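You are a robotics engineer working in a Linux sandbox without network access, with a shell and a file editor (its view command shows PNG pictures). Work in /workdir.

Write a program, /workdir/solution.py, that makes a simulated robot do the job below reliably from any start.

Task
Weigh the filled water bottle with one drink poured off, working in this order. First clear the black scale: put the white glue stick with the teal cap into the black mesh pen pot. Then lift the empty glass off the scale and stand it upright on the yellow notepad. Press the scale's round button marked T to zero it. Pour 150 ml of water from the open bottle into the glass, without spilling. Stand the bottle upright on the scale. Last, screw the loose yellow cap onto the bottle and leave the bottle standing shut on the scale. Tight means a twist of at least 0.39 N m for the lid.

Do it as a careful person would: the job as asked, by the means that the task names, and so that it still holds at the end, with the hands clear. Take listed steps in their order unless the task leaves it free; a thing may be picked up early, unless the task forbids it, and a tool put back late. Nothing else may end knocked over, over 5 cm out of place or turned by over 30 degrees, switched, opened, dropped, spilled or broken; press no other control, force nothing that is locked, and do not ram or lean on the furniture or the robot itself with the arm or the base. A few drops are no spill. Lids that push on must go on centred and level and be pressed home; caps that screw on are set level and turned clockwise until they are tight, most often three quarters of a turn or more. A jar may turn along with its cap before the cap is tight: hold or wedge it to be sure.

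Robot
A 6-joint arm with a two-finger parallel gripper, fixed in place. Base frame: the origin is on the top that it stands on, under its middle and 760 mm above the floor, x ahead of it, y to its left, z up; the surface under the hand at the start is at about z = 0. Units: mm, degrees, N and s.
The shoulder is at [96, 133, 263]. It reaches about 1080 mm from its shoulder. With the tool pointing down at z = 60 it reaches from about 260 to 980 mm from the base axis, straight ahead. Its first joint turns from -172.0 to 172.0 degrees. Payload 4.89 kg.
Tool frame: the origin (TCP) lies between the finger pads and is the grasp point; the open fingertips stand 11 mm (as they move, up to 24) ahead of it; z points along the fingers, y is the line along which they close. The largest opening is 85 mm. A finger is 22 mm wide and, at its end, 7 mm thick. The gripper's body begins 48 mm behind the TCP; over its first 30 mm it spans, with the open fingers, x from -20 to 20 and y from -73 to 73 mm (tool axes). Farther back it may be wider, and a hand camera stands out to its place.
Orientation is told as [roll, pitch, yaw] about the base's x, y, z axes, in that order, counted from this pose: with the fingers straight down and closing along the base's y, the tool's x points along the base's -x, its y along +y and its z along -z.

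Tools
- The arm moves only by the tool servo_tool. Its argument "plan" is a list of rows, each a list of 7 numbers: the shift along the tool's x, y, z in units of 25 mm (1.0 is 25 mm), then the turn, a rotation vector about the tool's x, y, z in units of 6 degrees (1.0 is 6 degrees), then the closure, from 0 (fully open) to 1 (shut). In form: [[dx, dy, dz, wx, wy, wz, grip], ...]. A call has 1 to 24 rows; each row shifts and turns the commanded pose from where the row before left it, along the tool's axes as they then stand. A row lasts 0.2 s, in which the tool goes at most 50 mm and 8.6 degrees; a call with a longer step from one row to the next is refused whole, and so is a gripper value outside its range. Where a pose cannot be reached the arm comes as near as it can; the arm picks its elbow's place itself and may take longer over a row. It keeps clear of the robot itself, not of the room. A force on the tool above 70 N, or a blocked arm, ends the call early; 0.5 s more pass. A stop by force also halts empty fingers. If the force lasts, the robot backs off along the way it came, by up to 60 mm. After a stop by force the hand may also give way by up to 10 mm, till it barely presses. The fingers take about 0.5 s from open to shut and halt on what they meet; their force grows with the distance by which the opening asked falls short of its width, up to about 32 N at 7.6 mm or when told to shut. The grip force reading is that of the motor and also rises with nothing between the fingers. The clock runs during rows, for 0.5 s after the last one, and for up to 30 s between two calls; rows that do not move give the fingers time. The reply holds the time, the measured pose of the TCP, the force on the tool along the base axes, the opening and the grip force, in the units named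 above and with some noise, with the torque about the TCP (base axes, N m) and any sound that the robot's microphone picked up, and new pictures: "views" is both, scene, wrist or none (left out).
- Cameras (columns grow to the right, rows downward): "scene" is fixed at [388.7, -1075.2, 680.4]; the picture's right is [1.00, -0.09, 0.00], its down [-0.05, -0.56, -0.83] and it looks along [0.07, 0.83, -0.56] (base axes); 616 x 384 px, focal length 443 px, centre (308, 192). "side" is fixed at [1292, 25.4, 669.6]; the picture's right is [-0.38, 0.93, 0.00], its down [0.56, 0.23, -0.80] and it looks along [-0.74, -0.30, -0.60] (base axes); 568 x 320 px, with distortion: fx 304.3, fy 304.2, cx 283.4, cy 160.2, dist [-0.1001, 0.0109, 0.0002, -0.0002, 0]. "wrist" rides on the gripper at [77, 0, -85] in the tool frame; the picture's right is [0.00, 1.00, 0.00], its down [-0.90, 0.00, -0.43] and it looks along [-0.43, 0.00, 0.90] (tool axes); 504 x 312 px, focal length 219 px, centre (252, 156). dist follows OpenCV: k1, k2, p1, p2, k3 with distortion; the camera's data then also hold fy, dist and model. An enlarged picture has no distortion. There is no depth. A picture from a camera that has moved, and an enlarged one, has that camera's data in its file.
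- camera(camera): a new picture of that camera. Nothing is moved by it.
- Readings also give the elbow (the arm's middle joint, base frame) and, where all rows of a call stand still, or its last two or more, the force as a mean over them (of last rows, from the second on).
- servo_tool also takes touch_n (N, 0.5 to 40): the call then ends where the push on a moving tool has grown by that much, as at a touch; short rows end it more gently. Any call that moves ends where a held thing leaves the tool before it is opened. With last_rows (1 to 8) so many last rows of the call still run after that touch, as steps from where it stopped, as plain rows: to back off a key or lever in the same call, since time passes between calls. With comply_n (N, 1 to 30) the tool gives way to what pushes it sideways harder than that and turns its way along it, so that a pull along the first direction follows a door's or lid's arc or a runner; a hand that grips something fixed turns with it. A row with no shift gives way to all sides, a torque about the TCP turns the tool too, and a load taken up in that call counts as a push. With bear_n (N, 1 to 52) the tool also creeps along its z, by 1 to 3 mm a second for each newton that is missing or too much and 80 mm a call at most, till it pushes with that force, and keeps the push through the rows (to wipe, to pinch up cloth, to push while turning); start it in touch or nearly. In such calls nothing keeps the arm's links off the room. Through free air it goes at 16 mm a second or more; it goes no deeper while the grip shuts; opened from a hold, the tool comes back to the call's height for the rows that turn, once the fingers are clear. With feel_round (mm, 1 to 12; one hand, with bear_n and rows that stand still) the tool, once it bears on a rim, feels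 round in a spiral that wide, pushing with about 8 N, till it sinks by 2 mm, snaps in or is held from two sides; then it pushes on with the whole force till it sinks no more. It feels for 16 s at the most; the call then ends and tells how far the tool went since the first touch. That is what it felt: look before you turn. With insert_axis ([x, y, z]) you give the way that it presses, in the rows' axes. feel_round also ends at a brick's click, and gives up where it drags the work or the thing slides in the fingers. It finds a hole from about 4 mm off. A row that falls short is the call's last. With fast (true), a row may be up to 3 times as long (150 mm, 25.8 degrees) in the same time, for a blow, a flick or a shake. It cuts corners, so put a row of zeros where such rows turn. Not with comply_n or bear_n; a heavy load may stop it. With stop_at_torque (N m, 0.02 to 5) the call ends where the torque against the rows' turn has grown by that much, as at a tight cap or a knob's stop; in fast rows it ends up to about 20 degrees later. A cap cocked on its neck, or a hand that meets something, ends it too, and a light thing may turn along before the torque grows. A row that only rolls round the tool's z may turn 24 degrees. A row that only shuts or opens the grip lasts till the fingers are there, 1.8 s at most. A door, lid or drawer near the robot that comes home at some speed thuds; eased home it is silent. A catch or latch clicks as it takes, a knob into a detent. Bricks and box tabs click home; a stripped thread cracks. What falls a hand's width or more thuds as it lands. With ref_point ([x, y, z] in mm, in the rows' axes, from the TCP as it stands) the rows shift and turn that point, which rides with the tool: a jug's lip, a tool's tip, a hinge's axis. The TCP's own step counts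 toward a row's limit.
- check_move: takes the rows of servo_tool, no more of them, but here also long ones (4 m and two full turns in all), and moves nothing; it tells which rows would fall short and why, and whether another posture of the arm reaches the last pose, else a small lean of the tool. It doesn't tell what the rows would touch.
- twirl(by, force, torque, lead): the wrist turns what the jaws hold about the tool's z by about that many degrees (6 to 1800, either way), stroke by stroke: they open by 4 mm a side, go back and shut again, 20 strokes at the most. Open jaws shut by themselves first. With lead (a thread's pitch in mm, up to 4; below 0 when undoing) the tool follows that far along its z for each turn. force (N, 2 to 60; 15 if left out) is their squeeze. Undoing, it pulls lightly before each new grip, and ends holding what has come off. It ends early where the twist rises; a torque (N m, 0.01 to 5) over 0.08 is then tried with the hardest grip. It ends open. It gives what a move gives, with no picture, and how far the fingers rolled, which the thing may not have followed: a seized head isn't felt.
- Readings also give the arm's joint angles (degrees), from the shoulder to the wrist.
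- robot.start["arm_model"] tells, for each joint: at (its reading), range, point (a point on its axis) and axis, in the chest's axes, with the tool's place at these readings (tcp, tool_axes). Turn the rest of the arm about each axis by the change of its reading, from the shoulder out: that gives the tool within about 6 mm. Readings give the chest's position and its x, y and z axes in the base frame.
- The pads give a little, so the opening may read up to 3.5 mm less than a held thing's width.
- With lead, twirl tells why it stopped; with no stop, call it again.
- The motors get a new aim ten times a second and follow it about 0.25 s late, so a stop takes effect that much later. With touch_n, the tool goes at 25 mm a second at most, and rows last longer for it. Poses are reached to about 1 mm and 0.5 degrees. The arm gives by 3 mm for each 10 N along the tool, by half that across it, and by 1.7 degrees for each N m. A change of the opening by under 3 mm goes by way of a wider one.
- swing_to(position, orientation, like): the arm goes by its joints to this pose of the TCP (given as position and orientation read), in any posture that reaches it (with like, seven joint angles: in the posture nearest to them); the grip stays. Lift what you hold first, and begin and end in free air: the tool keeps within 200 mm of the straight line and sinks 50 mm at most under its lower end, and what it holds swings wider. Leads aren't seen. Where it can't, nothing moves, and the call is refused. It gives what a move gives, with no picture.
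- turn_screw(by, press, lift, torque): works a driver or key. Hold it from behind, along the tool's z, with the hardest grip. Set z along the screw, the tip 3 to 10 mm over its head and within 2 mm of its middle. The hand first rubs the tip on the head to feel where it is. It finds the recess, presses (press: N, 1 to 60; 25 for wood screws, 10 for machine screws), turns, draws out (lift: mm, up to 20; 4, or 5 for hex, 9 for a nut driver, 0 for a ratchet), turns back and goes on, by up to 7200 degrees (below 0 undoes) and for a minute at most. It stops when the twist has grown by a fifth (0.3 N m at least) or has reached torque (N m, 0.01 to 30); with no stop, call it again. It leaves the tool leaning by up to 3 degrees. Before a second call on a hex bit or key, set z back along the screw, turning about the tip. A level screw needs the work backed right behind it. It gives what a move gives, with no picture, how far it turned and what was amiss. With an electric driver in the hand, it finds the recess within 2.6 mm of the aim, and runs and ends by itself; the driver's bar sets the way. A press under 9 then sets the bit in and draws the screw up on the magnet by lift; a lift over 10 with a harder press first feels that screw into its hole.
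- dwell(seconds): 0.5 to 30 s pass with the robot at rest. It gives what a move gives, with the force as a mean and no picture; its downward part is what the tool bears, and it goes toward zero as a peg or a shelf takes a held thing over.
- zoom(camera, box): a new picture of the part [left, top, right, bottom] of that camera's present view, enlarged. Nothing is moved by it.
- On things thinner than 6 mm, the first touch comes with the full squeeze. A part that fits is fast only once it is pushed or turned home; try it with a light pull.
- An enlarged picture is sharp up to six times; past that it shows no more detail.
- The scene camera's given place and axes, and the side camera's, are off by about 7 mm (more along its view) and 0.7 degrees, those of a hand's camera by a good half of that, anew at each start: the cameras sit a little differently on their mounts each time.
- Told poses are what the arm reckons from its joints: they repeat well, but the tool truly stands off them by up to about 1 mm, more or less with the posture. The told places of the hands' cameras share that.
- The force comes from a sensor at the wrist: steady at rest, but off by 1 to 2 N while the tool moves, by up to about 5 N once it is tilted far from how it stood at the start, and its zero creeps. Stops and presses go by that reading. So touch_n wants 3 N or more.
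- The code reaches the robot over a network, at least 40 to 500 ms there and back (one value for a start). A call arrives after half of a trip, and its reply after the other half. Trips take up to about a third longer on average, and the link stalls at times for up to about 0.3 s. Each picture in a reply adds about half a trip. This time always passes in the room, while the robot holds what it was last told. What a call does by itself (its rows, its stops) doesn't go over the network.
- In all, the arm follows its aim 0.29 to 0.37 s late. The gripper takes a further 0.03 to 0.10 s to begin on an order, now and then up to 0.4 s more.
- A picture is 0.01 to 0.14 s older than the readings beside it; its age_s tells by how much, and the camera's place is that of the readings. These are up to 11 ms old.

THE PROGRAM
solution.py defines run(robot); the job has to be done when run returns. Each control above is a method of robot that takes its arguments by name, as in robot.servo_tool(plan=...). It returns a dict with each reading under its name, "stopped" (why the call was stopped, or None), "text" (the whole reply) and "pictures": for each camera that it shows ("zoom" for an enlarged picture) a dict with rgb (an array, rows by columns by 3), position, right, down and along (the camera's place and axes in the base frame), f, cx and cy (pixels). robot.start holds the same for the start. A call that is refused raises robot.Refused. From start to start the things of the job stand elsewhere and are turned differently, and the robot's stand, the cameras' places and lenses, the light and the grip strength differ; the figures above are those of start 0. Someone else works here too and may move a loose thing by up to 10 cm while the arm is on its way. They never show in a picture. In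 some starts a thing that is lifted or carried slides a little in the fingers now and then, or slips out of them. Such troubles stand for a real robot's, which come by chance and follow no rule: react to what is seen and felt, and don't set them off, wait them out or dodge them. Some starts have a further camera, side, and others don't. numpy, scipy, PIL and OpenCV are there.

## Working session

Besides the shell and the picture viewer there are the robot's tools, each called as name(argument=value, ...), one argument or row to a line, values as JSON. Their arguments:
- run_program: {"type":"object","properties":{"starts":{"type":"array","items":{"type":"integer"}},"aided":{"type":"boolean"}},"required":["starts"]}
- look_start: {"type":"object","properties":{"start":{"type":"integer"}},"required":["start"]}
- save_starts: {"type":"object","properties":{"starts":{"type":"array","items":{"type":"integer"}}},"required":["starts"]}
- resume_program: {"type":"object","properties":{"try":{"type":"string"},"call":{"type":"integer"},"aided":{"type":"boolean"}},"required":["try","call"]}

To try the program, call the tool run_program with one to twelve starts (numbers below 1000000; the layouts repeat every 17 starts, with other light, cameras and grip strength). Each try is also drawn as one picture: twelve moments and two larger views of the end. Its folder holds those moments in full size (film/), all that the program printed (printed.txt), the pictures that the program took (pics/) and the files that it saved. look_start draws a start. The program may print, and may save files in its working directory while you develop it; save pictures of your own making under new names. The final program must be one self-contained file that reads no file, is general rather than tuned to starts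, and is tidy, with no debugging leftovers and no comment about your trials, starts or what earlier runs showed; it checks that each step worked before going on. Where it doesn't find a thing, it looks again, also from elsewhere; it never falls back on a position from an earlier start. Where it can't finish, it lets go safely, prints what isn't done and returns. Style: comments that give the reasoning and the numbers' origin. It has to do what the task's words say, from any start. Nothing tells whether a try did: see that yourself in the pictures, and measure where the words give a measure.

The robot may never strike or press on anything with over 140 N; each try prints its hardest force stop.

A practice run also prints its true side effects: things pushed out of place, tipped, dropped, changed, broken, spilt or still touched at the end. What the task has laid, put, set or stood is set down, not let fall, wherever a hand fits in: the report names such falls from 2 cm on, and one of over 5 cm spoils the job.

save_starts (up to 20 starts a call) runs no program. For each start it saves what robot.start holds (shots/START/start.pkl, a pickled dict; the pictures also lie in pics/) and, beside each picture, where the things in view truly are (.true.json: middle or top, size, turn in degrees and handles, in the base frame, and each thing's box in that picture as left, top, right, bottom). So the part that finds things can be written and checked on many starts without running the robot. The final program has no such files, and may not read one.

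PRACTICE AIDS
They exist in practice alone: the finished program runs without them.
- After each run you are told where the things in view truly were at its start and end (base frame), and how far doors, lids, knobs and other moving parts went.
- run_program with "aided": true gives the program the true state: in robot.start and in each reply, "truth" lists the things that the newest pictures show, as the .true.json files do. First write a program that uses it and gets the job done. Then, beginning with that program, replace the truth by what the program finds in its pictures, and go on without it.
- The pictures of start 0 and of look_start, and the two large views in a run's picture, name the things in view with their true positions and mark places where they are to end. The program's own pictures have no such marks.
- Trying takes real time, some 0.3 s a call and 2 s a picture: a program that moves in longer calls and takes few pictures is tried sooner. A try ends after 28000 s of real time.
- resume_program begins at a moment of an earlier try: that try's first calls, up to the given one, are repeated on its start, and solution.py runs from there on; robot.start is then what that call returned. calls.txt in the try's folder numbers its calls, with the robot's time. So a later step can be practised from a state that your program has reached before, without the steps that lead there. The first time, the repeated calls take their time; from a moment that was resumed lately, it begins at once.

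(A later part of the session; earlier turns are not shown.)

```bash
cd /workdir/dev; tail -25 ../runs/017_start17/log.txt | cut -c1-200; tail -8 ../runs/017_start28/log.txt | cut -c1-200; python3 summ.py ../runs/017_start{18,19,20,21,22,23,24,25,26,27} | cut -c1-260; grep -h water ../runs/017_*/log.txt | grep '# water'
```

```text
23 picture camera look_round.views_along
24 29.6 sv  5 p 716.5,-291.7,513.7 o 0.3,-50.1,54.5 F 0.7,-1,0 M 0.09,0.08,0.16 w 85.2 0.1
25 picture camera look_round.views_along
26 31.6 sv  5 p 766.1,-325.5,514.5 o -0.3,-50,55.5 F 0.2,-0.7,0.1 M 0.07,0.05,0.09 w 85.2 0.1
27 picture camera look_round.views_along
28 35.4 sv  14 p 582,-318.9,493.3 o 23.5,-7.7,-18.9 F -0.4,-0.4,0.2 M 0.07,-0.02,0 w 85.2 0.0
29 39.0 sv  14 p 390.4,-278.1,425 o 0.3,-0.2,-90.1 F -0.5,-0.5,0.3 M 0.09,-0.04,-0.01 w 85.2 0.1
30 picture camera look_round.views_along
31 41.2 sv  6 p 500,-266.3,424.6 o -0.4,-0.1,-90.1 F 0.3,0,0.1 M -0.01,0.05,-0.01 w 85.2 0.1
32 picture camera look_round.views_along
33 43.3 sv  6 p 610.2,-256.4,424.6 o 0.1,0.3,-89.6 F -0.1,0,0 M 0,-0.02,0 w 85.2 0.1
34 picture camera look_round.views_along
35 45.5 sv  6 p 719.8,-247.1,424.9 o -0.2,-0.3,-90.1 F -0.2,0.1,-0.6 M -0.03,-0.02,0 w 85.2 0.1
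36 picture camera look_round.views_along
# saw scale [650.7, -365.1, 0.0] belief 1.41 err [0.7, -0.1, 0.0]
# saw pad [881.9, -217.7, 0.0] belief 1.98 err [1.7, -0.2, 0.0]
# saw pot [917.4, -439.6, 0.0] belief 1.79 err [1.4, -0.6, 0.0]
# mount [77.4, 1.7, -92.6] [-25.6, 0.4, 90.3]
# saw scale [650.3, -365.1, 0.0] belief 1.44 err [0.3, -0.1, 0.0]
# saw pad [881.3, -217.6, 0.0] belief 2.1 err [1.2, -0.1, 0.0]
# saw pot [917.8, -439.1, 0.0] belief 1.83 err [1.8, -0.1, 0.0]
# saw bottle [192.7, -394.0, 0.0] belief 1.54 err [0.7, -0.0, 0.0]
# saw glass [679.3, -414.0, 18.0] belief 1.63 err [0.3, 1.0, 0.0]
# saw stick [608.8, -277.4, 18.0] belief 1.63 err [0.8, -0.4, 0.0]
# saw cap [280.4, -340.1, 0.0] belief 2.3 err [0.4, -0.1, 0.0]
# mount [76.5, 0.9, -87.6] [-25.8, 0.0, 90.3]
# saw scale [650.0, -365.2, 0.0] belief 1.53 err [0.0, -0.2, 0.0]
# saw pad [876.1, -304.6, 0.0] belief 2.15 err [0.6, -0.2, 0.0]
# saw pot [815.4, -432.0, 0.0] belief 1.83 err [1.4, 0.0, 0.0]
# saw bottle [364.7, -435.1, 0.0] belief 1.29 err [0.7, -0.1, 0.0]
# saw glass [618.7, -395.1, 18.0] belief 1.73 err [-0.3, 0.9, 0.0]
# saw stick [696.8, -329.5, 18.0] belief 1.76 err [0.8, 0.5, 0.0]
# saw cap [280.4, -340.6, 0.0] belief 2.3 err [0.4, -0.6, 0.0]
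== ../runs/017_start18
    # saw pad [871.4, -147.5, 0.0] belief 1.75 err [-4.1, -2.0, 0.0] after 35 59.9 s
   179 426.1 sv  9 p 646.3,-345.3,263.8 o 0,-0.1,-106 F 0.1,-0.1,0.8 M 0,-0.01,0.01 w 21.3 0.0 | stopped in row 8: the held thing left the tool; the commanded pose is now the measured one
   touch 0.44 0.0 0.5 -0.6 -0.82 | hand 94.5/70.5 94.0/71.0 95.0/70.5 95.0/70.5 | belief sca 1.34 pad 1.56 pot 1.65 bot 1.53 gla 1.79 sti 1.63 cap 1.99
   twist 0.26 0.39 0.5 0.5 | dw -2.54 -1.63 -1.43 -1.27 -0.93 -1.09 | 181 433.0 
== ../runs/017_start19
   67 121.6 sv  7 p 559.4,-374.9,133.8 o -0.6,-0.2,-50.1 F 0.5,0.6,2.8 M 0.04,0.04,-0.03 w 0.0 32.7 | stopped in row 7: the held thing left the tool; the commanded pose is now the measured one
   # TROUBLE Dropped what was held has left the fingers
    moved tumbler [588.0, -353.0, 64.0] -> [594.0, -349.0, 64.0] tilt 0 yaw -180.0 | after 68 123.1 sv  1 p 559,-375,132.2 o -0.6,-0.2,-50.1 
   185 332.1 sv  17 p 447.9,-378.5,257.6 o 0.5,-0.1,39.5 F 0.7,0,0 M 0.01,0.1,0 w 0.0 34.9 | heard: thud stopped in row 17: the held thing left the tool; the commanded pose is now the measured one
   # TROUBLE Dropped what was held has left the fingers
   232 422.9 sv bear_n=10 feel_round=4 5 p 598.6,-348.1,256.4 o 0,0.2,109.5 F 0.65,-0.07,8.12 M 0.05,0.19,-0.02 w 31.3 42.5 | the tool went since the first touch: [-0.1, -0.3, 0.0]
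   # TROUBLE Trouble the cap did not go down over the neck
   242 459.8 sv  17 p 330.3,-302,204.8 o 0.4,0.3,-61.6 F 0.4,-0.2,-0.4 M 0.02,0.06,-0.02 w 0.0 32.5 | heard: thud stopped in row 11: the held thing left the tool; the commanded pose is now the measured one
   # TROUBLE Dropped what was held has left the fingers
   288 552.2 sv bear_n=10 feel_round=4 5 p 593.7,-343.5,256.1 o -0.5,0.1,110 F 0.5,-0.25,8.14 M 0.13,0.07,-0.03 w 30.9 42.3 | the tool went since the first touch: [-0.3, -0.9, 0.0]
   # TROUBLE Trouble the cap did not go down over the neck
   348 690.8 sv bear_n=10 feel_round=4 5 p 586,-339.9,256.5 o -0.2,0,110 F 0.43,-0.13,8.01 M 0.11,0.11,-0.05 w 30.9 42.6 | the tool went since the first touch: [-0.5, -0.9, 0.1]
   # TROUBLE Trouble the cap did not go down over the neck
   touch 0.79 0.9 1.2 6.4 6.1 -0.1 6.1 0.1 | hand 95.0/69.0 94.0/69.5 94.5/69.5 94.0/69.5 | belief sca 1.26 pad 1.50 pot 1.72 bot 1.48 gla 1.72 sti 1.80 cap 1.54
   twist | dw -3.04 -2.62 -2.36 -2.27 -2.2 -1.76 | 364 742.1 
== ../runs/017_start20
   180 345.5 sv  9 p 645.2,-344.1,262.1 o 0,0.2,-105.7 F -0.2,-0.5,0 M 0.06,-0.05,0.02 w 20.6 0.0 | stopped in row 8: the held thing left the tool; the commanded pose is now the measured one
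   touch 0.64 0.5 1.2 -0.5 -0.22 | hand 97.5/67.5 94.5/70.0 94.5/70.0 94.0/70.0 | belief sca 1.33 pad 1.67 pot 1.64 bot 1.77 gla 1.79 sti 1.67 cap 1.91
   twist 0.24 0.4 0.49 0.5 | dw -0.25 0.76 1.03 1.67 1.49 0.72 | 182 351.6 
== ../runs/017_start21
    # saw pad [882.4, -90.5, 0.0] belief 1.55 err [6.9, 5.0, 0.0] after 35 45.4 s
   174 343.8 sv  9 p 647.1,-293.9,260.9 o -0.3,-0.2,-102.3 F 0.1,-0.5,0.3 M 0.09,-0.01,0.01 w 20.9 0.2 | stopped in row 7: the held thing left the tool; the commanded pose is now the measured one
   touch -0.4 0.4 1.3 -0.9 -0.02 | hand 93.0/71.5 92.5/72.0 92.0/73.0 93.0/72.0 | belief sca 1.28 pad 1.47 pot 1.48 bot 1.68 gla 1.72 sti 1.71 cap 1.97
   twist 0.19 0.41 0.52 0.48 | dw -2.57 -2.44 -1.9 -1.74 -1.38 | 176 350.0 
== ../runs/017_start22
   49 105.3 sv  15 p 916.5,-259,238.2 o 0.3,44.9,170.1 F -0.6,-2,-1.1 M 0.21,-0.2,0.22 w 0.0 26.5 | heard: thud stopped in row 15: the held thing left the tool; the commanded pose is now the measured one
   # TROUBLE Dropped what was held has left the fingers
   # weak stick 11 [521.0, -461.0, 0.0] 0.23
   # weak stick 11 [972.7, -232.0, 0.0] 0.65
   # weak stick 7 [576.3, -460.7, 0.0] 0.14
   # weak stick 7 [1128.9, -54.2, 0.0] 0.7
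   # TROUBLE Lost not to be found: stick
   # weak stick 11 [583.7, -460.4, 0.0] 0.24
   # weak stick 11 [973.0, -231.5, 0.0] 0.66
   # weak stick 7 [666.0, -461.5, 0.0] 0.16
   # weak stick 7 [1131.6, -54.2, 0.0] 0.72
   # TROUBLE Lost not to be found: stick
   # weak stick 11 [583.6, -460.3, 0.0] 0.24
   # weak stick 11 [973.4, -231.5, 0.0] 0.66
   # weak stick 7 [576.6, -460.0, 0.0] 0.15
   # weak stick 7 [1131.2, -54.0, 0.0] 0.71
   # TROUBLE Lost not to be found: stick
   touch | hand | belief sca 1.41 pad 2.03 pot 1.86 bot 1.30 gla 1.80 sti 1.61 cap 2.28
   twist | dw | 171 315.6 
== ../runs/017_start23
   174 361.6 sv  9 p 646.5,-345,263.9 o 0.2,-0.3,-105.9 F 0.2,0.2,0 M -0.02,0.02,0 w 20.4 0.0 | stopped in row 8: the held thing left the tool; the commanded pose is now the measured one
   touch 0.0 0.5 1.0 -0.6 -0.02 | hand 94.0/70.5 94.0/70.5 94.5/70.0 94.5/70.0 | belief sca 1.39 pad 1.61 pot 1.71 bot 1.27 gla 1.55 sti 1.58 cap 1.65
   twist 0.24 0.39 0.47 0.46 | dw -2.49 -1.92 -1.41 -1.04 -1.35 | 176 368.1 
== ../runs/017_start24
   179 360.1 sv  9 p 646,-342.9,259.6 o 0.1,-0.3,-105.4 F 0.9,-0.3,0.9 M 0.04,0.13,0 w 20.9 0.1 | stopped in row 7: the held thing left the tool; the commanded pose is now the measured one
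   touch -0.41 0.5 -0.7 0.1 -0.52 | hand 95.0/71.0 96.0/70.0 96.0/70.0 96.5/69.5 | belief sca 1.33 pad 1.51 pot 1.79 bot 1.27 gla 1.45 sti 1.58 cap 1.41
   twist 0.28 0.41 0.42 0.52 | dw -2.96 -2.67 -2.39 -2.18 -2.04 -2.33 | 181 366.3 
== ../runs/017_start25
   152 337.7 sv bear_n=10 feel_round=4 5 p 650.9,-349.2,257.4 o -0.3,0,109.2 F -0.48,0.46,7.74 M 0.04,0.03,-0.02 w 31.2 38.7 | the tool went since the first touch: [0.1, -0.9, 0.0]
   233 479.3 sv  9 p 655.4,-352.8,237.8 o 2.9,2.3,170.7 F -0.1,1.1,3.6 M -0.06,-0.05,-0.03 w 31.2 23.0 | stopped in row 9: the held thing left the tool; the commanded pose is now the measured one
    moved water bottle [657.0, -361.0, 124.0] -> [656.0, -366.0, 125.0] tilt 3 yaw -43.0 | after 233 479.3 sv  9 p 655.4,-352.8,237.8 o 2.9,2.3,170
    moved lid [656.0, -361.0, 228.0] -> [654.0, -370.0, 229.0] tilt 3 yaw -171.0 | after 233 479.3 sv  9 p 655.4,-352.8,237.8 o 2.9,2.3,170
    moved water bottle [656.0, -366.0, 125.0] -> [659.0, -337.0, 125.0] tilt 0 yaw -43.0 | after 234 481.9 sv  9 p 654.5,-352.9,295 o 2.8,2.2,170.7
    moved lid [654.0, -370.0, 229.0] -> [659.0, -337.0, 228.0] tilt 0 yaw -171.0 | after 234 481.9 sv  9 p 654.5,-352.9,295 o 2.8,2.2,170.7
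   248 509.2 sv  5 p 656.3,-356.5,220.1 o -0.4,-0.3,-80.8 F -1.3,-0.2,0.6 M 0,-0.04,-0.01 w 35.2 11.8 | stopped in row 3: the held thing left the tool; the commanded pose is now the measured one
    moved lid [652.0, -363.0, 229.0] -> [650.0, -366.0, 228.0] tilt 11 yaw 158.0 | after 287 574.3 sv  5 p 627,-376.3,214.9 o 2.4,0.2,-123.
    moved lid [650.0, -366.0, 228.0] -> [647.0, -368.0, 228.0] tilt 13 yaw 158.0 | after 288 576.2 sv  5 p 624.6,-379.1,214.3 o 2.4,0.2,-12
    moved lid [646.0, -372.0, 227.0] -> [643.0, -374.0, 227.0] tilt 15 yaw 153.0 | after 292 582.5 sv  5 p 619.2,-383.6,212.5 o 2.6,0.2,-12
    moved lid [643.0, -374.0, 227.0] -> [641.0, -377.0, 226.0] tilt 16 yaw 153.0 | after 293 584.3 sv  5 p 617.1,-385.8,211.2 o 2.6,0.2,-12
    moved lid [639.0, -379.0, 225.0] -> [636.0, -380.0, 225.0] tilt 19 yaw 153.0 | after 295 588.0 sv  5 p 612.5,-389.5,209.2 o 2.6,0.2,-12
    moved lid [636.0, -380.0, 225.0] -> [633.0, -383.0, 223.0] tilt 20 yaw 152.0 | after 296 589.9 sv  5 p 609.5,-392.8,207.8 o 2.6,0.2,-12
    moved water bottle [658.0, -359.0, 126.0] -> [817.0, -296.0, 31.0] tilt 90 yaw -41.0 | after 297 591.8 sv  5 p 607.6,-386.1,175.5 o -0.2,-0.5,-
    moved lid [633.0, -383.0, 223.0] -> [748.0, -373.0, 30.0] tilt 90 yaw 138.0 | after 297 591.8 sv  5 p 607.6,-386.1,175.5 o -0.2,-0.5,-
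   327 645.8 sv  5 p 609.9,-390.3,14 o 0.7,-0.2,-140.8 F 1.88,-2.65,37.75 M 0.06,-0.04,-0.02 w 66.0 5.5 | stopped in row 5: the held thing left the tool; the commanded pose is now the measured one
   374 728.5 sv  9 p 627.3,-425,31.7 o 0,0.2,-165.1 F -7.8,7,31.1 M 0.08,0.17,0.02 w 42.4 20.2 | stopped in row 6: the held thing left the tool; the commanded pose is now the measured one
   375 730.6 sv  9 p 627.3,-425.1,47.6 o 0,0.1,-165.1 F -0.3,0.5,0.5 M -0.09,-0.05,-0.02 w 23.6 0.0 | stopped in row 7: the held thing left the tool; the commanded pose is now the measured one
    slid water bottle [-11.    0.1   2.7] -> [-16.4  -0.1   4. ] tilt 4
   touch 0.5 -0.6 0.1 7.6 0.28 0.08 | hand 93.5/83.0 95.5/79.5 96.0/79.0 88.5/77.5 | belief sca 1.32 pad 1.26 pot 1.61 bot 1.38 gla 1.61 sti 1.65 cap 2.08
   twist 0.23 0.37 0.41 0.42 0.37 0.34 0.29 0.11 0.13 0.31 0.3 0.3 0.28 0.32 0.33 0.29 0.3 0.27 0.25 0.22 0.19 0.17 0.17 0.16 0.2 0.04 0.32 0.5 | dw -2.7 -2.16 -1.63 -1.6 -1.49 | 376 734.3 
== ../runs/017_start26
   174 370.8 sv  9 p 596.1,-296,262.7 o 0.1,-0.3,-105.3 F -0.6,-0.2,0.9 M 0.04,-0.1,0.01 w 20.9 0.2 | stopped in row 8: the held thing left the tool; the commanded pose is now the measured one
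   touch 0.57 1.1 1.2 0.1 0.48 | hand 96.0/68.5 92.5/71.5 93.0/71.0 93.0/71.0 | belief sca 1.34 pad 1.64 pot 1.80 bot 1.29 gla 1.71 sti 1.73 cap 1.99
   twist 0.27 0.4 0.49 0.49 | dw -3.42 -3.17 -2.65 -1.89 -1.29 | 176 377.3 
== ../runs/017_start27
   # weak glass 1 [827.3, -98.2, 8.0] 0.98
   # weak glass 1 [826.5, -97.3, 8.0] 0.96
   176 350.5 sv  9 p 594.8,-294.9,264.7 o -0.1,0,-105.2 F 0.4,0,-0.3 M -0.01,0.05,-0.02 w 20.8 0.1 | stopped in row 8: the held thing left the tool; the commanded pose is now the measured one
   touch 0.7 0.9 0.1 0.1 0.58 | hand 96.0/79.0 96.0/79.5 96.5/79.0 96.0/79.0 | belief sca 1.29 pad 1.29 pot 1.77 bot 1.41 gla 1.55 sti 1.68 cap 1.64
   twist 0.27 0.4 0.46 0.44 | dw -3.45 -3.14 -2.52 -2.57 -2.32 | 178 356.7 
# water 142.92 lighter 1.45
# water 140.37 lighter 1.28
# water 148.32 lighter 0.97
# water 138.82 lighter 1.19
# water 139.39 lighter 1.14
# water 147.4 lighter 0.63
# water 137.56 lighter 1.21
# water 133.38 lighter 2.13
# water 141.03 lighter 1.13
```

```bash
cd /workdir/runs; cat 017_start17/printed.txt | tail; ls 017_start17; tail -3 017_start17/calls.txt; cat 017_start28/printed.txt | tail; grep -c . 017_start17/log.txt; sed -n '/STEP close_bottle/,$p' 017_start25/log.txt | cut -c1-210 | head -60
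```

```text
calls.txt
film
film.png
log.txt
pics
printed.txt
solution.py
34 43.4 s camera
35 45.5 s servo_tool
36 45.6 s camera
48
# STEP close_bottle cpu 47.18
# plan cap (0, False, False, 0) [-80, 110]
131 277.1 sv  1 p 586.4,-292.6,290.3 o -0.1,77.8,140 F -0.73,1.61,-0.26 M -0.11,-0.07,-0.1 w 52.0 0.0
132 280.0 sv  10 p 588.7,-210.4,543.4 o -64.6,85.1,120.2 F 0.5,0.6,0.9 M -0.03,0.08,-0.08 w 52.0 0.0
133 282.0 swing_to   p 486.8,-33.7,561.2 o -113.4,85,121.6 F 1.6,-0.5,2.1 M -0.22,0.12,0.18 w 52.0 0.1
134 287.1 sv  21 p 280.9,-338.7,134.8 o 0.3,0.2,-79.8 F 0,-0.1,-0.1 M 0.02,-0.01,-0.02 w 52.0 0.0
135 picture camera close_bottle.screw_cap.take.begin.arrive.check
136 picture zoom close_bottle.screw_cap.take.begin.arrive.check.enlarged
# saw cap [279.9, -340.1, 0.0] belief 2.09 err [-0.1, -0.1, 0.0]
137 290.3 sv  7 p 280.2,-340.4,60.4 o -0.2,-0.2,-80.3 F -0.2,0.2,0.2 M -0.03,-0.05,-0.01 w 52.0 0.1
138 picture camera close_bottle.screw_cap.take.check
139 picture zoom close_bottle.screw_cap.take.check.enlarged
# saw cap [279.9, -340.1, 0.0] belief 2.08 err [-0.1, -0.1, 0.0]
140 293.1 sv  4 p 280,-339.6,57.2 o 0.3,0.3,-79.8 F -0.5,0.3,0.4 M -0.03,-0.08,0 w 52.0 0.0
141 295.9 sv touch_n=5 10 p 279.9,-340.7,26.4 o -0.3,-0.1,-80.3 F -0.5,0.1,0.3 M -0.01,-0.07,0 w 52.0 0.0
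142 297.2 sv  1 p 279.9,-340.7,26.5 o -0.3,-0.1,-80.3 F -0.33,0.21,0.31 M -0.02,-0.05,-0.01 w 31.2 38.3
143 299.7 sv  8 p 279.9,-339.7,65.4 o 0.2,-0.1,-79.8 F -0.3,0.3,-0.3 M -0.04,-0.04,-0.03 w 31.2 38.7
144 304.0 sv  17 p 374.8,-368.2,197.8 o 0.1,-0.1,-25.8 F -0.7,0,-0.6 M 0,-0.08,-0.03 w 31.2 38.6
145 308.3 sv  17 p 508.2,-375.5,259 o 0.3,0,42 F -0.4,0.5,-0.2 M -0.08,-0.07,-0.01 w 31.2 39.0
146 312.6 sv  17 p 651.4,-347.7,320.2 o 0.2,0,110.3 F -0.3,-0.1,-0.6 M -0.01,-0.05,-0.02 w 31.2 39.0
#   held lid [1.4, -0.2, 20.2] tilt 0
147 picture camera close_bottle.screw_cap.arrive.check
148 picture zoom close_bottle.screw_cap.arrive.check.enlarged
# saw bottle [650.2, -347.8, 18.0] belief 2.04 err [0.2, 0.2, 0.0]
149 316.2 sv  8 p 650.5,-348,270.9 o -0.3,0.1,109.7 F -0.5,0,0.3 M 0.01,-0.07,-0.01 w 31.2 38.8
150 318.5 sv touch_n=3.5 7 p 650.5,-348.1,258.3 o 0.2,-0.1,110.2 F -0.5,0.5,0.1 M -0.06,-0.08,-0.01 w 31.2 38.5
151 320.2 sv touch_n=3.5 14 p 650.6,-348.2,257.8 o 0.2,-0.1,110.2 F -0.6,0.3,0.4 M -0.04,-0.07,-0.01 w 31.2 38.7 | stopped in row 5: the force on the tool changed by as much as was asked; the commanded pose now
# touch 7.6
152 337.7 sv bear_n=10 feel_round=4 5 p 650.9,-349.2,257.4 o -0.3,0,109.2 F -0.48,0.46,7.74 M 0.04,0.03,-0.02 w 31.2 38.7 | the tool went since the first touch: [0.1, -0.9, 0.0]
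153 341.8 sv bear_n=10 16 p 650.7,-349.2,250.4 o -0.1,-0.1,14 F 0.3,1,10.5 M 0.1,0.09,0 w 31.2 38.7
154 345.9 sv bear_n=10 16 p 650.6,-349.6,249.5 o 0,0.1,-81.8 F 0,0.6,10 M 0.11,0.08,0.01 w 31.2 39.0
155 350.0 sv bear_n=10 16 p 651,-349.5,248.4 o -0.1,0.1,-177.7 F 0.7,0.6,9.7 M 0.08,-0.18,0.07 w 31.2 38.9
156 351.6 sv  1 p 650.9,-349.5,248.4 o -0.2,0.2,-177.8 F -0.14,0.06,-0.15 M 0.01,-0.06,-0.01 w 52.0 0.0
157 353.7 sv  6 p 650,-348.9,266.1 o -0.1,0.2,-177.8 F -0.3,0.2,-0.4 M -0.03,-0.04,-0.01 w 52.0 0.1
158 355.0 sv  1 p 650.1,-348.8,266 o -0.1,-0.3,-177.8 F -0.34,0.05,-0.46 M 0,-0.05,0 w 21.1 0.0
159 359.1 sv  16 p 651.4,-350.1,271.5 o 0.1,0,-82.1 F -0.3,0.1,-0.1 M -0.01,-0.06,-0.02 w 21.1 0.0
160 360.4 dw seconds=0.5  p 651.4,-350.1,271.6 o 0.1,0,-82.2 F -0.25,0.19,-0.05 M -0.01,-0.06,-0.02 w 21.1 0.1
161 362.2 sv touch_n=3.5 5 p 651,-348.8,267.2 o 0.1,0,-81.7 F -0.2,-0.1,0.5 M 0,-0.04,-0.01 w 21.1 0.0
162 364.9 sv touch_n=3.5 14 p 651.1,-349.6,259.1 o 0.1,0,-81.7 F -0.2,-0.1,0.7 M 0,-0.04,0.01 w 21.1 0.0 | stopped in row 9: the force on the tool changed by as much as was asked; the commanded pose now lies on
# touch 0.28
163 366.1 dw seconds=0.5  p 651.1,-349.5,259.2 o 0.1,0,-81.7 F -0.25,-0.14,0.63 M 0,-0.05,0.01 w 21.1 0.0
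164 368.0 sv  5 p 651.1,-350.3,258.8 o 0.3,-0.1,-81.7 F -0.53,1.57,13.55 M 0.03,0.04,-0.01 w 21.1 0.3
165 369.9 sv  5 p 651.5,-350.2,258.4 o 0.4,-0.3,-81.7 F -2.07,1.99,27.21 M 0.05,0.13,0 w 22.1 2.2
166 372.4 sv  5 p 650.6,-350.3,257.6 o 0.4,-0.7,-81.7 F -4.19,0.58,39.81 M 0.11,0.17,-0.01 w 23.6 7.5
167 374.2 sv  5 p 649.9,-350.2,257.1 o 0.3,-0.8,-81.7 F -4.79,2.28,51.94 M 0.23,0.18,0 w 23.6 10.2
168 376.1 sv  5 p 648.7,-350.3,257.2 o 1,-0.8,-81.7 F -2.41,1.46,60.19 M 0.23,-0.01,-0.02 w 24.0 12.6
169 378.0 sv  5 p 648.2,-350,257.2 o 1.4,-0.9,-81.7 F -1.59,0.43,63.8 M 0.23,-0.05,-0.02 w 24.0 13.0
170 379.2 sv  2 p 648.1,-349.7,256.9 o 1.6,-0.8,-87 F -1.5,0.4,63.6 M 0.22,-0.12,0.23 w 24.0 13.2
171 380.5 dw seconds=0.5  p 648.1,-349.7,256.9 o 1.6,-0.8,-87.2 F -1.52,0.42,63.63 M 0.21,-0.11,0.12 w 24.0 13.1
172 381.8 sv  2 p 648.3,-349.6,256.8 o 1.5,-0.7,-92.9 F -1.9,1.7,63.6 M 0.21,-0.15,0.37 w 24.0 13.9
173 383.1 dw seconds=0.5  p 648.2,-349.7,256.8 o 1.8,-0.7,-93.3 F -1.93,1.86,63.81 M 0.22,-0.16,0.16 w 24.0 13.6
174 385.0 sv  5 p 648,-349.3,256.8 o 1.9,-0.8,-93.5 F -1.55,0.77,63.86 M 0.19,-0.24,0.04 w 24.0 13.2
175 386.3 sv  2 p 648.1,-348.8,256.6 o 1.7,-0.6,-98.6 F -0.4,0,61.9 M 0.1,-0.14,0.41 w 23.6 13.0
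176 387.6 dw seconds=0.5  p 648.1,-348.9,256.6 o 1.8,-0.6,-99 F -0.71,0.13,61.88 M 0.11,-0.15,0.17 w 23.6 12.7
177 389.4 sv  5 p 647.8,-348.9,256.5 o 1.9,-0.7,-99.3 F -0.04,0.98,63.86 M 0.13,-0.3,0.07 w 24.0 13.7
178 390.7 sv  2 p 648.3,-348.6,256.3 o 1.9,-0.6,-104.8 F -0.8,1.4,63.7 M 0.11,-0.25,0.42 w 24.4 14.1
179 392.0 dw seconds=0.5  p 648,-348.9,256.3 o 2,-0.5,-105.2 F 0.16,1.93,63.64 M 0.17,-0.24,0.21 w 24.4 14.1
180 393.2 sv  2 p 648.1,-348.4,256.3 o 2,-0.4,-110.8 F 0.7,1.6,63 M 0.08,-0.26,0.37 w 24.8 15.3
181 394.5 dw seconds=0.5  p 648.1,-348.5,256.2 o 2,-0.4,-111.2 F 0.76,1.5,63.03 M 0.12,-0.27,0.17 w 24.8 15.4
182 395.8 sv  2 p 648.3,-348.3,255.8 o 2.1,-0.4,-116.8 F 0.9,1.2,63 M 0.11,-0.26,0.34 w 25.6 17.3
```

```bash
cd /workdir/runs; sed -n '/STEP close_bottle/,$p' 017_start19/log.txt | grep -v 'look_round\|# saw \(scale\|pad\|pot\|glass\)' | awk '!/ sv  [4-6] p/' | cut -c1-220 | head -110
```

```text
# STEP close_bottle cpu 50.51
# plan cap (0, False, False, 0) [-80, 110]
171 303.4 sv  1 p 538.7,-296.4,297.2 o -0.1,69.7,139.9 F -1.07,-1.94,0.68 M 0.3,0.01,0.19 w 52.1 0.0
172 306.0 sv  10 p 589.3,-209.7,543.3 o -65.8,85.2,119.2 F -2.1,-3.3,0.8 M 0.22,0.11,0.39 w 52.1 0.2
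173 307.9 swing_to   p 487.8,-33.7,561.2 o -116.2,85,118.4 F -0.6,-3.6,0.3 M 0.12,0.07,0.24 w 52.1 0.1
174 313.0 sv  22 p 230.8,-342.8,136.6 o 0,0.2,-79.7 F 0.9,-0.5,0.1 M 0.06,0.15,-0.01 w 52.1 0.1
175 picture camera close_bottle.screw_cap.take.begin.arrive.check
176 picture zoom close_bottle.screw_cap.take.begin.arrive.check.enlarged
# saw cap [230.0, -339.5, 0.0] belief 2.12 err [0.0, 0.5, 0.0]
177 315.5 sv  7 p 229.6,-339.9,60.6 o 0,-0.4,-79.7 F 0.6,-0.2,-0.1 M 0.02,0.09,-0.02 w 52.1 0.1
178 picture camera close_bottle.screw_cap.take.check
179 picture zoom close_bottle.screw_cap.take.check.enlarged
# saw cap [229.4, -339.8, 0.0] belief 2.03 err [-0.6, 0.2, 0.0]
181 320.1 sv touch_n=5 10 p 229.7,-340,26.1 o 0,0.3,-80.2 F 0.4,-0.3,0.2 M 0.03,0.07,-0.01 w 52.1 0.0
182 321.8 sv  1 p 230.4,-339.3,26.2 o -0.3,-0.1,-80.2 F 0.47,-0.42,0.33 M 0.05,0.1,-0.01 w 31.3 43.1
183 324.1 sv  8 p 228.8,-339.8,65.6 o 0.4,-0.1,-79.7 F 0.6,-0.5,-0.1 M 0.08,0.08,-0.02 w 31.3 42.6
184 328.2 sv  17 p 322,-370.4,197.5 o 0.3,-0.1,-25.9 F 0.2,-0.2,0 M 0.01,0.02,-0.02 w 31.3 42.9
185 332.1 sv  17 p 447.9,-378.5,257.6 o 0.5,-0.1,39.5 F 0.7,0,0 M 0.01,0.1,0 w 0.0 34.9 | heard: thud stopped in row 17: the held thing left the tool; the commanded pose is now the measured one
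# TROUBLE Dropped what was held has left the fingers
186 333.4 sv  1 p 447.8,-378.6,257.6 o 0.5,-0.1,39.5 F 0.59,-0.07,-0.09 M -0.01,0.08,0 w 51.7 0.1
187 336.3 sv  11 p 448.8,-379.2,347.3 o 0.4,-0.1,39.5 F 0.5,-0.3,-0.4 M 0.04,0.08,-0.01 w 51.7 0.1
188 picture camera 
189 337.9 sv  1 p 448.7,-379.2,347.2 o 0.4,-0.1,39.5 F 0.79,-0.4,-0.21 M 0.03,0.12,-0.02 w 85.3 0.1
190 340.8 sv  11 p 739.8,-343.8,424 o 0.4,0,90 F 0.5,-0.6,-0.2 M 0.08,0.06,-0.02 w 85.3 0.1
204 355.6 sv  15 p 341.9,-313.9,424.4 o -0.2,0.1,0.3 F 0.4,-0.6,0.2 M 0.06,0.05,0 w 85.3 0.0
205 359.3 sv  15 p 389.5,-277.6,425.5 o 0.2,0.2,-90.5 F 0.4,-0.3,0.1 M 0.04,0.07,-0.01 w 85.3 0.0
# saw bottle [598.5, -347.0, 18.0] belief 1.52 err [-0.5, -0.0, 0.0]
# saw cap [318.1, -298.0, 0.0] belief 2.24 err [-0.9, -0.0, 0.0]
# plan cap (0, False, False, 0) [-70, 110]
213 372.1 sv  1 p 720.1,-246.8,425.2 o 0,0.1,-90 F 0.53,-0.35,0.18 M 0.03,0.09,-0.01 w 52.5 0.1
214 376.2 sv  17 p 318.8,-299.8,134.3 o 0.3,0.1,-69.9 F 0.9,0,0.3 M 0,0.13,-0.02 w 52.5 0.0
215 picture camera close_bottle.screw_cap.take.begin.arrive.check
216 picture zoom close_bottle.screw_cap.take.begin.arrive.check.enlarged
# saw cap [317.7, -298.9, 0.0] belief 1.57 err [-1.3, -0.9, 0.0]
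217 378.7 sv  7 p 317.9,-299.4,60.2 o -0.1,-0.2,-69.9 F 0.8,-0.1,0.4 M 0.01,0.13,-0.01 w 52.5 0.0
218 picture camera close_bottle.screw_cap.take.check
219 picture zoom close_bottle.screw_cap.take.check.enlarged
# saw cap [318.0, -298.1, 0.0] belief 1.61 err [-1.0, -0.1, 0.0]
221 383.4 sv touch_n=5 10 p 318,-298.3,25.5 o 0.3,0.1,-69.9 F 0.8,-0.2,0.3 M 0.02,0.13,0 w 52.5 0.0
222 384.6 sv  1 p 318,-298.3,25.5 o 0.3,0.1,-69.9 F 0.86,-0.14,0.46 M -0.01,0.15,-0.01 w 31.5 42.5
223 386.9 sv  8 p 318.1,-297.8,65.6 o -0.4,0.2,-69.9 F 0.8,-0.1,-0.3 M 0.01,0.12,-0.01 w 31.5 42.8
224 391.0 sv  17 p 382.4,-324,230.2 o -0.5,0.2,-25.3 F 0.7,0.2,-0.2 M -0.04,0.08,-0.03 w 31.5 43.0
225 395.1 sv  17 p 488.3,-344.9,276.1 o -0.5,0,43.3 F 0.4,-0.2,0 M 0.02,0.06,-0.02 w 31.5 42.9
226 399.2 sv  17 p 598.5,-347.5,319.5 o -0.1,0.3,110 F 0.6,-0.3,-0.1 M 0.03,0.1,-0.02 w 31.3 42.5
#   held lid [-0.4, -0.6, 18.5] tilt 180
227 picture camera close_bottle.screw_cap.arrive.check
228 picture zoom close_bottle.screw_cap.arrive.check.enlarged
# saw bottle [599.0, -347.1, 18.0] belief 2.1 err [-0.0, -0.1, 0.0]
229 402.0 sv  8 p 599.1,-346.4,270.9 o 0.2,-0.1,109.9 F 0.6,-0.4,0.5 M 0.04,0.08,-0.01 w 31.3 43.5
230 404.1 sv touch_n=3.5 7 p 598.6,-347.6,258.1 o 0.2,-0.1,110 F 0.8,-0.3,0.5 M 0.04,0.13,-0.01 w 31.3 42.8
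231 405.6 sv touch_n=3.5 13 p 598.5,-347.7,256.6 o 0.2,-0.1,110 F 0.8,-0.1,1 M 0.04,0.1,-0.02 w 31.3 42.8 | stopped in row 5: the force on the tool changed by as much as was asked; the commanded pose now lies on the row'
# touch 6.4
232 422.9 sv bear_n=10 feel_round=4 5 p 598.6,-348.1,256.4 o 0,0.2,109.5 F 0.65,-0.07,8.12 M 0.05,0.19,-0.02 w 31.3 42.5 | the tool went since the first touch: [-0.1, -0.3, 0.0]
233 426.8 sv bear_n=10 16 p 598.3,-348.8,256.6 o -0.2,0.1,14.1 F 1,-1.7,10.3 M -0.02,0.21,0.01 w 31.3 42.9
234 430.9 sv bear_n=10 16 p 598,-349.3,256.5 o 0.1,0,-82 F -0.9,-0.7,10.8 M 0.05,0.15,-0.02 w 31.3 42.6
235 434.8 sv bear_n=10 16 p 598.5,-348.2,256.4 o 0.2,0.1,-178 F 0.3,-1.7,8.4 M 0.03,0.15,0 w 31.3 42.7
236 438.6 sv bear_n=10 16 p 599,-347.9,256.4 o 0.4,0.1,-82.2 F 1.8,-0.2,10.4 M 0.13,0.09,-0.04 w 31.3 42.9
237 442.5 sv bear_n=10 16 p 599,-347.9,256.5 o 0.1,-0.4,13.9 F 2,0.5,10.1 M 0.09,0.11,-0.03 w 31.3 42.6
#   moved water bottle [596.0, -344.0, 125.0] -> [593.0, -343.0, 125.0] tilt 0 yaw -109.0
238 446.4 sv bear_n=10 16 p 598.7,-348.2,256.6 o -0.4,-0.1,109.8 F 1.4,0.9,10.5 M 0.07,0.09,-0.05 w 31.3 43.2
239 448.9 sv  9 p 598.4,-346.6,315.6 o 0.2,0.1,110.3 F 0.7,0,-0.1 M -0.01,0.09,0 w 31.3 42.9
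# TROUBLE Trouble the cap did not go down over the neck
240 453.0 sv  17 p 486.6,-343.3,272.2 o 0.2,0.1,42.6 F 1,-0.4,-0.1 M 0.06,0.14,-0.01 w 31.3 42.0
241 457.1 sv  17 p 381.4,-321.7,230.3 o 0.1,0.2,-24.8 F 0.6,-0.4,0 M 0.07,0.09,0 w 31.3 43.0
242 459.8 sv  17 p 330.3,-302,204.8 o 0.4,0.3,-61.6 F 0.4,-0.2,-0.4 M 0.02,0.06,-0.02 w 0.0 32.5 | heard: thud stopped in row 11: the held thing left the tool; the commanded pose is now the measured one
# TROUBLE Dropped what was held has left the fingers
243 461.1 sv  1 p 330.3,-301.9,204.7 o 0.4,0.4,-61.6 F 0.67,-0.17,-0.02 M 0,0.09,-0.01 w 52.1 0.0
244 464.0 sv  11 p 329.7,-302.1,294.8 o 0.4,0.3,-61.6 F 0.6,-0.4,-0.4 M 0.04,0.09,-0.03 w 52.1 0.1
245 picture camera 
246 465.4 sv  1 p 329.7,-302.1,294.8 o 0.4,0.3,-61.6 F 0.6,-0.25,-0.45 M 0.03,0.1,-0.02 w 84.8 0.0
247 470.7 sv  23 p 739.7,-343.1,425.8 o 0,0,90 F 0.7,-0.4,0.3 M 0.05,0.1,-0.01 w 84.8 0.0
261 485.6 sv  15 p 342.3,-313.2,426 o -0.1,0.4,0.2 F 0.8,-0.5,0.2 M 0.08,0.11,-0.03 w 84.8 0.0
262 489.3 sv  15 p 390.3,-277.5,424.8 o 0,0.1,-90.3 F 0.6,-0.5,0.1 M 0.05,0.08,-0.02 w 84.8 0.1
# saw bottle [593.2, -342.4, 18.0] belief 1.48 err [-0.8, -0.4, 0.0]
# saw cap [383.5, -332.7, 0.0] belief 2.19 err [-0.5, 0.3, 0.0]
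# plan cap (0, False, False, 0) [-60, 110]
270 502.8 sv  1 p 719.7,-247.4,425 o 0.1,0.1,-90.3 F 0.34,-0.39,0.35 M 0.06,0.08,-0.01 w 52.1 0.0
271 506.7 sv  16 p 383.9,-332.1,136.2 o 0.1,0,-60.1 F 0.5,-0.5,0.4 M 0.05,0.05,-0.01 w 52.1 0.2
272 picture camera close_bottle.screw_cap.take.begin.arrive.check
273 picture zoom close_bottle.screw_cap.take.begin.arrive.check.enlarged
# saw cap [384.8, -333.6, 0.0] belief 1.54 err [0.8, -0.6, 0.0]
274 509.3 sv  7 p 384,-333.9,60.4 o 0.1,0,-60.1 F 0.9,-0.3,0.7 M 0.04,0.11,-0.01 w 52.1 0.1
275 picture camera close_bottle.screw_cap.take.check
276 picture zoom close_bottle.screw_cap.take.check.enlarged
# saw cap [383.2, -333.7, 0.0] belief 1.57 err [-0.8, -0.7, 0.0]
278 513.9 sv touch_n=5 10 p 383.4,-333.6,25.3 o -0.4,-0.1,-59.6 F 1,0.2,0.4 M -0.03,0.14,0 w 52.1 0.1
279 515.6 sv  1 p 383.4,-333.6,25.4 o -0.4,-0.1,-59.6 F 0.8,-0.02,0.42 M -0.02,0.11,-0.01 w 30.9 42.6
280 517.9 sv  8 p 383.4,-333.5,65.9 o 0.1,0,-60.1 F 1,-0.1,-0.3 M 0.01,0.14,-0.01 w 30.9 42.4
281 523.2 sv  23 p 470.9,-347.7,251.9 o 0.3,0.3,13.6 F 0.6,-0.1,0.2 M 0.01,0.11,-0.03 w 30.9 42.6
282 528.5 sv  23 p 592.9,-341.8,320.7 o -0.1,0,110.1 F 0.4,-0.6,-0.2 M 0.09,0.07,-0.02 w 30.9 42.3
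#   held lid [0.2, 0.0, 18.7] tilt 180
283 picture camera close_bottle.screw_cap.arrive.check
284 picture zoom close_bottle.screw_cap.arrive.check.enlarged
# saw bottle [593.4, -342.3, 18.0] belief 2.1 err [-0.6, -0.3, 0.0]
285 531.2 sv  8 p 593.7,-342.7,270.2 o -0.1,0,110 F 0,-0.4,0.6 M 0.03,0.01,-0.02 w 30.9 42.5
286 533.3 sv touch_n=3.5 7 p 593.7,-342.3,259 o -0.1,0,110 F 0.6,-0.2,0.4 M 0.02,0.09,0 w 30.9 42.3
287 535.0 sv touch_n=3.5 14 p 594.1,-342.4,256.3 o -0.1,0,110 F 0.5,-0.6,0.6 M 0.06,0.07,-0.01 w 30.9 43.2 | stopped in row 5: the force on the tool changed by as much as was asked; the commanded pose now lies on the row
# touch 6.1
288 552.2 sv bear_n=10 feel_round=4 5 p 593.7,-343.5,256.1 o -0.5,0.1,110 F 0.5,-0.25,8.14 M 0.13,0.07,-0.03 w 30.9 42.3 | the tool went since the first touch: [-0.3, -0.9, 0.0]
289 556.1 sv bear_n=10 16 p 594.1,-343.8,256 o -0.4,-0.1,14.3 F 1.3,-0.3,9.9 M 0.02,0.11,0.01 w 30.9 43.0
290 560.0 sv bear_n=10 16 p 593.8,-344.5,256.5 o 0.2,-0.4,-81.8 F 0.4,-2.1,10.4 M 0.04,0.2,-0.01 w 30.9 42.2
291 564.0 sv bear_n=10 16 p 593.8,-344.6,256.6 o 0.5,0.1,-177.8 F 0.5,-1.8,10.5 M 0.08,0.16,0.01 w 30.9 42.3
292 567.9 sv bear_n=10 16 p 594.4,-343.9,256.6 o 0.3,0,-82.2 F 1.7,-0.3,10.3 M 0.08,0.02,-0.03 w 30.9 42.5
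293 571.8 sv bear_n=10 16 p 593.5,-343.7,256.2 o -0.2,-0.4,14 F 1.1,1,10.6 M 0.11,0.12,-0.03 w 30.9 42.9
#   moved water bottle [591.0, -342.0, 125.0] -> [587.0, -339.0, 125.0] tilt 1 yaw -94.0
294 575.8 sv bear_n=10 16 p 594.4,-343.3,256.1 o -0.1,0.2,109.9 F 2.2,0,10.4 M 0.15,0.07,-0.02 w 30.9 42.7
295 578.3 sv  9 p 592.5,-342.3,315.4 o 0,-0.2,109.9 F 0.8,-0.3,-0.2 M 0.05,0.11,-0.02 w 30.9 43.0
# TROUBLE Trouble the cap did not go down over the neck
296 582.5 sv  17 p 506.5,-348.9,292.7 o -0.2,-0.3,42.7 F 0.5,-0.5,0.4 M 0.08,0.09,-0.01 w 30.9 42.3
297 586.5 sv  17 p 425.2,-342.1,271.4 o -0.1,0,-25 F 0.7,-0.5,0.3 M 0.06,0.11,-0.01 w 30.9 42.1
```

```bash
cd /workdir/runs; sed -n '/^182 395.8/,$p' 017_start25/log.txt | cut -c1-190 | awk 'NR%2==1' | head -48; cat 017_start17/printed.txt | wc; tail -3 017_start28/calls.txt; grep -n 'cpu' 017_start1[78]/log.txt; grep -n 'clutter' 017_start*/log.txt
```

```text
182 395.8 sv  2 p 648.3,-348.3,255.8 o 2.1,-0.4,-116.8 F 0.9,1.2,63 M 0.11,-0.26,0.34 w 25.6 17.3
184 398.9 sv  5 p 648.6,-348,255.8 o 2,-0.4,-117.4 F -0.07,1.04,63.7 M 0.05,-0.24,0.06 w 25.6 17.2
186 401.4 dw seconds=0.5  p 648.7,-348.5,255.1 o 1.9,0,-123.3 F -0.08,0.7,62.91 M -0.04,-0.15,0.14 w 26.4 19.3
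188 404.5 dw seconds=0.5  p 648.7,-348.1,254 o 1.8,0,-129.4 F 1.81,0.23,60.98 M -0.05,-0.16,0.03 w 28.3 22.3
190 407.7 sv  2 p 649.9,-348.8,251.2 o 1.9,0.3,-135.4 F 1.9,-1.8,56.8 M -0.14,-0.06,0.13 w 32.4 26.6
#   moved lid [652.0, -350.0, 228.0] -> [649.0, -348.0, 229.0] tilt 1 yaw -122.0
193 412.7 sv  5 p 647,-346.3,211.5 o 0.3,0,-135.6 F 0.69,-0.27,8.42 M -0.04,-0.03,-0.01 w 83.5 1.4
195 416.4 sv  5 p 648.1,-347.7,207.6 o 1.6,-0.2,-135.6 F -1.8,1.13,28.56 M -0.48,-0.34,0 w 86.8 0.1
197 420.2 sv  5 p 648.5,-348.8,206.7 o 3,-0.4,-135.6 F -2.3,0.79,51.68 M -0.83,-0.49,-0.01 w 87.1 0.4
199 423.9 sv  5 p 648.5,-348.3,206.3 o 3.8,-0.4,-135.5 F -1.27,0.69,64.27 M -1,-0.5,0.02 w 87.1 0.0
201 426.5 dw seconds=0.5  p 648.9,-348.3,206.4 o 3.8,-0.1,-141.3 F 1.52,0.04,64.13 M -1.06,-0.43,0.11 w 87.1 1.0
203 429.6 dw seconds=0.5  p 650,-349,209.8 o 3.9,-0.1,-147.3 F 2.76,-0.72,64.24 M -0.14,-0.09,0 w 86.8 3.0 | stopped: the force on the tool passed its limit at 70 N (the readings are from af
205 433.3 sv  5 p 651.9,-349.2,207.1 o 4.4,-0.1,-147.4 F -1.22,1.35,16.33 M -0.3,-0.13,-0.02 w 86.0 1.0
207 437.0 sv  5 p 651.9,-349,206.3 o 5.9,-0.2,-147.5 F -2.46,1.34,41.02 M -0.68,-0.24,-0.03 w 86.4 1.4
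209 440.8 sv  5 p 651.7,-349.3,205.7 o 7,-0.3,-147.5 F -1.52,1.92,61.31 M -0.99,-0.19,-0.04 w 86.4 1.5
211 444.2 sv  2 p 652.1,-349.1,205.8 o 6.9,0,-152.6 F 1,-0.1,62.3 M -1.02,-0.09,0.3 w 86.4 0.8
213 447.4 sv  5 p 652.7,-349.5,205.6 o 7,0,-153.2 F 0.15,1.14,64.71 M -1.12,-0.1,0.02 w 86.4 1.0
215 449.9 dw seconds=0.5  p 652.5,-350.3,205.6 o 6.8,0.7,-159 F 3.61,-3.75,64.7 M -0.99,0.15,0.11 w 86.4 1.4
217 453.6 sv  5 p 653.4,-349.8,205.7 o 6.9,0.8,-159.2 F -0.48,0.74,63.43 M -1.07,0.02,-0.01 w 86.4 1.4
219 456.2 dw seconds=0.5  p 653.5,-350.8,205.9 o 6.4,1.1,-165.3 F 2.12,-2.6,64.11 M -1,0.25,0.11 w 86.4 1.7
221 459.3 sv  2 p 654.1,-351.8,206.1 o 6.4,1.8,-170.8 F 2.2,-3.5,63.7 M -0.98,0.36,0.33 w 86.4 1.3
223 462.4 sv  5 p 654.6,-352.1,206.1 o 6.5,1.8,-171.4 F 0.15,1.15,64.54 M -1.08,0.3,0.02 w 86.4 1.2
225 465.0 dw seconds=0.5  p 655.1,-352.8,206.1 o 6.3,2.1,-177.2 F 2.29,-0.79,63.67 M -0.94,0.45,0.08 w 86.4 1.8
227 468.7 sv  5 p 657,-353.2,206 o 6.4,2.2,-177.4 F 0.7,-0.76,65.24 M -0.99,0.39,0.02 w 86.4 1.5
229 471.2 dw seconds=0.5  p 657.9,-353.9,206.1 o 6.1,2.3,177.1 F 1.52,-1.13,65.28 M -1.01,0.51,0.14 w 86.4 1.7
231 475.0 sv  5 p 658.4,-354.6,206 o 6.1,2.3,176.9 F 0.71,-0.65,65.16 M -0.93,0.5,0.03 w 86.4 1.4
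233 479.3 sv  9 p 655.4,-352.8,237.8 o 2.9,2.3,170.7 F -0.1,1.1,3.6 M -0.06,-0.05,-0.03 w 31.2 23.0 | stopped in row 9: the held thing left the tool; the commanded pose is now the measured o
#   moved lid [656.0, -361.0, 228.0] -> [654.0, -370.0, 229.0] tilt 3 yaw -171.0
#   moved water bottle [656.0, -366.0, 125.0] -> [659.0, -337.0, 125.0] tilt 0 yaw -43.0
235 484.0 sv  6 p 658.8,-354.8,271.2 o 2.8,2.2,170.7 F -0.3,0.3,0.1 M -0.03,-0.05,0 w 31.2 23.2
237 489.4 sv  17 p 658.8,-355.2,270.9 o -0.2,0,-81.4 F -0.2,0.5,-0.4 M -0.06,-0.03,-0.02 w 31.2 23.2
239 492.6 sv touch_n=3.5 5 p 658.5,-355.1,267.2 o 0.3,0,-81.4 F -0.3,0.1,-0.2 M -0.01,-0.06,-0.01 w 31.2 23.4
# touch 0.08
242 498.6 sv  5 p 658.9,-354.9,258.4 o -0.4,0.1,-80.9 F -1.53,0.61,13.68 M 0.14,0.12,-0.02 w 31.2 23.4
244 502.3 sv  5 p 657.1,-354.9,237.4 o -0.3,0.2,-80.9 F -2.3,0.21,20.46 M 0.03,-0.01,0.01 w 31.2 23.0
246 506.0 sv  5 p 657.7,-355.7,232.8 o -0.1,-0.2,-80.8 F -0.96,0.52,18.86 M 0.02,0.06,0.05 w 33.1 21.8
248 509.2 sv  5 p 656.3,-356.5,220.1 o -0.4,-0.3,-80.8 F -1.3,-0.2,0.6 M 0,-0.04,-0.01 w 35.2 11.8 | stopped in row 3: the held thing left the tool; the commanded pose is now the measured on
249 511.1 sv  5 p 655.8,-357.8,220.1 o 0,-0.4,-80.8 F -2.28,-0.87,12.55 M 0.08,-0.09,-0.01 w 35.2 11.4
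251 514.9 sv  5 p 655.1,-360.2,219.5 o 0.8,-0.6,-80.9 F -4.57,-1.42,38.24 M 0.27,-0.21,0 w 35.2 11.5
253 518.6 sv  5 p 652.2,-362.2,218.5 o 1.5,-0.8,-80.8 F -5.34,-0.53,61.45 M 0.44,-0.37,0.03 w 35.2 13.6
255 521.3 dw seconds=0.5  p 652.2,-362.3,218.5 o 1.3,-0.5,-86.7 F -4.79,-0.19,60.07 M 0.41,-0.44,0.04 w 35.2 13.6
257 525.0 sv  5 p 649.1,-362.5,218.3 o 1.4,-0.5,-86.7 F -3.2,1.09,62.11 M 0.44,-0.44,0.03 w 35.2 15.0
259 528.8 sv  5 p 647.6,-362,217.7 o 1.5,-0.5,-86.7 F -1.33,0.85,63.81 M 0.42,-0.42,0.01 w 35.2 15.8
261 531.4 dw seconds=0.5  p 647.4,-361.6,217.8 o 1.5,-0.4,-92.7 F -2.16,0.66,61.74 M 0.38,-0.46,0.03 w 35.2 15.8
263 534.5 sv  2 p 646.7,-362,217.9 o 2,-0.7,-98.4 F -1.9,0.3,64.4 M 0.43,-0.55,0.19 w 35.2 15.5
265 537.0 sv  2 p 646.9,-362.1,218.1 o 2.2,-0.4,-104.5 F -2.3,1,64.7 M 0.28,-0.58,0.17 w 35.2 15.5
267 540.2 sv  5 p 645.7,-362.2,217.6 o 2.2,-0.4,-104.9 F -1.38,0.61,64.6 M 0.28,-0.51,0 w 35.2 15.5
269 542.7 dw seconds=0.5  p 645.9,-361.8,217.7 o 2.1,-0.3,-110.9 F -1.94,0.74,62.54 M 0.22,-0.57,0 w 35.2 15.7
      0       0       0
34 40.1 s camera
35 42.1 s servo_tool
36 42.1 s camera
017_start17/log.txt:1:# STEP stow_stick cpu 0.44
017_start18/log.txt:1:# STEP stow_stick cpu 0.51
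017_start18/log.txt:79:# STEP move_glass cpu 43.36
017_start18/log.txt:108:# STEP zero_scale cpu 44.6
017_start18/log.txt:117:# STEP pour cpu 44.88
017_start18/log.txt:171:# STEP stand_bottle cpu 46.56
017_start18/log.txt:185:# STEP close_bottle cpu 46.86
017_start18/log.txt:49:# clutter 5468
017_start19/log.txt:49:# clutter 5472
017_start20/log.txt:49:# clutter 5304
017_start21/log.txt:49:# clutter 4939
017_start22/log.txt:49:# clutter 4956
017_start23/log.txt:49:# clutter 5556
017_start24/log.txt:49:# clutter 5827
017_start25/log.txt:49:# clutter 5370
017_start26/log.txt:49:# clutter 5433
017_start27/log.txt:49:# clutter 5040
```

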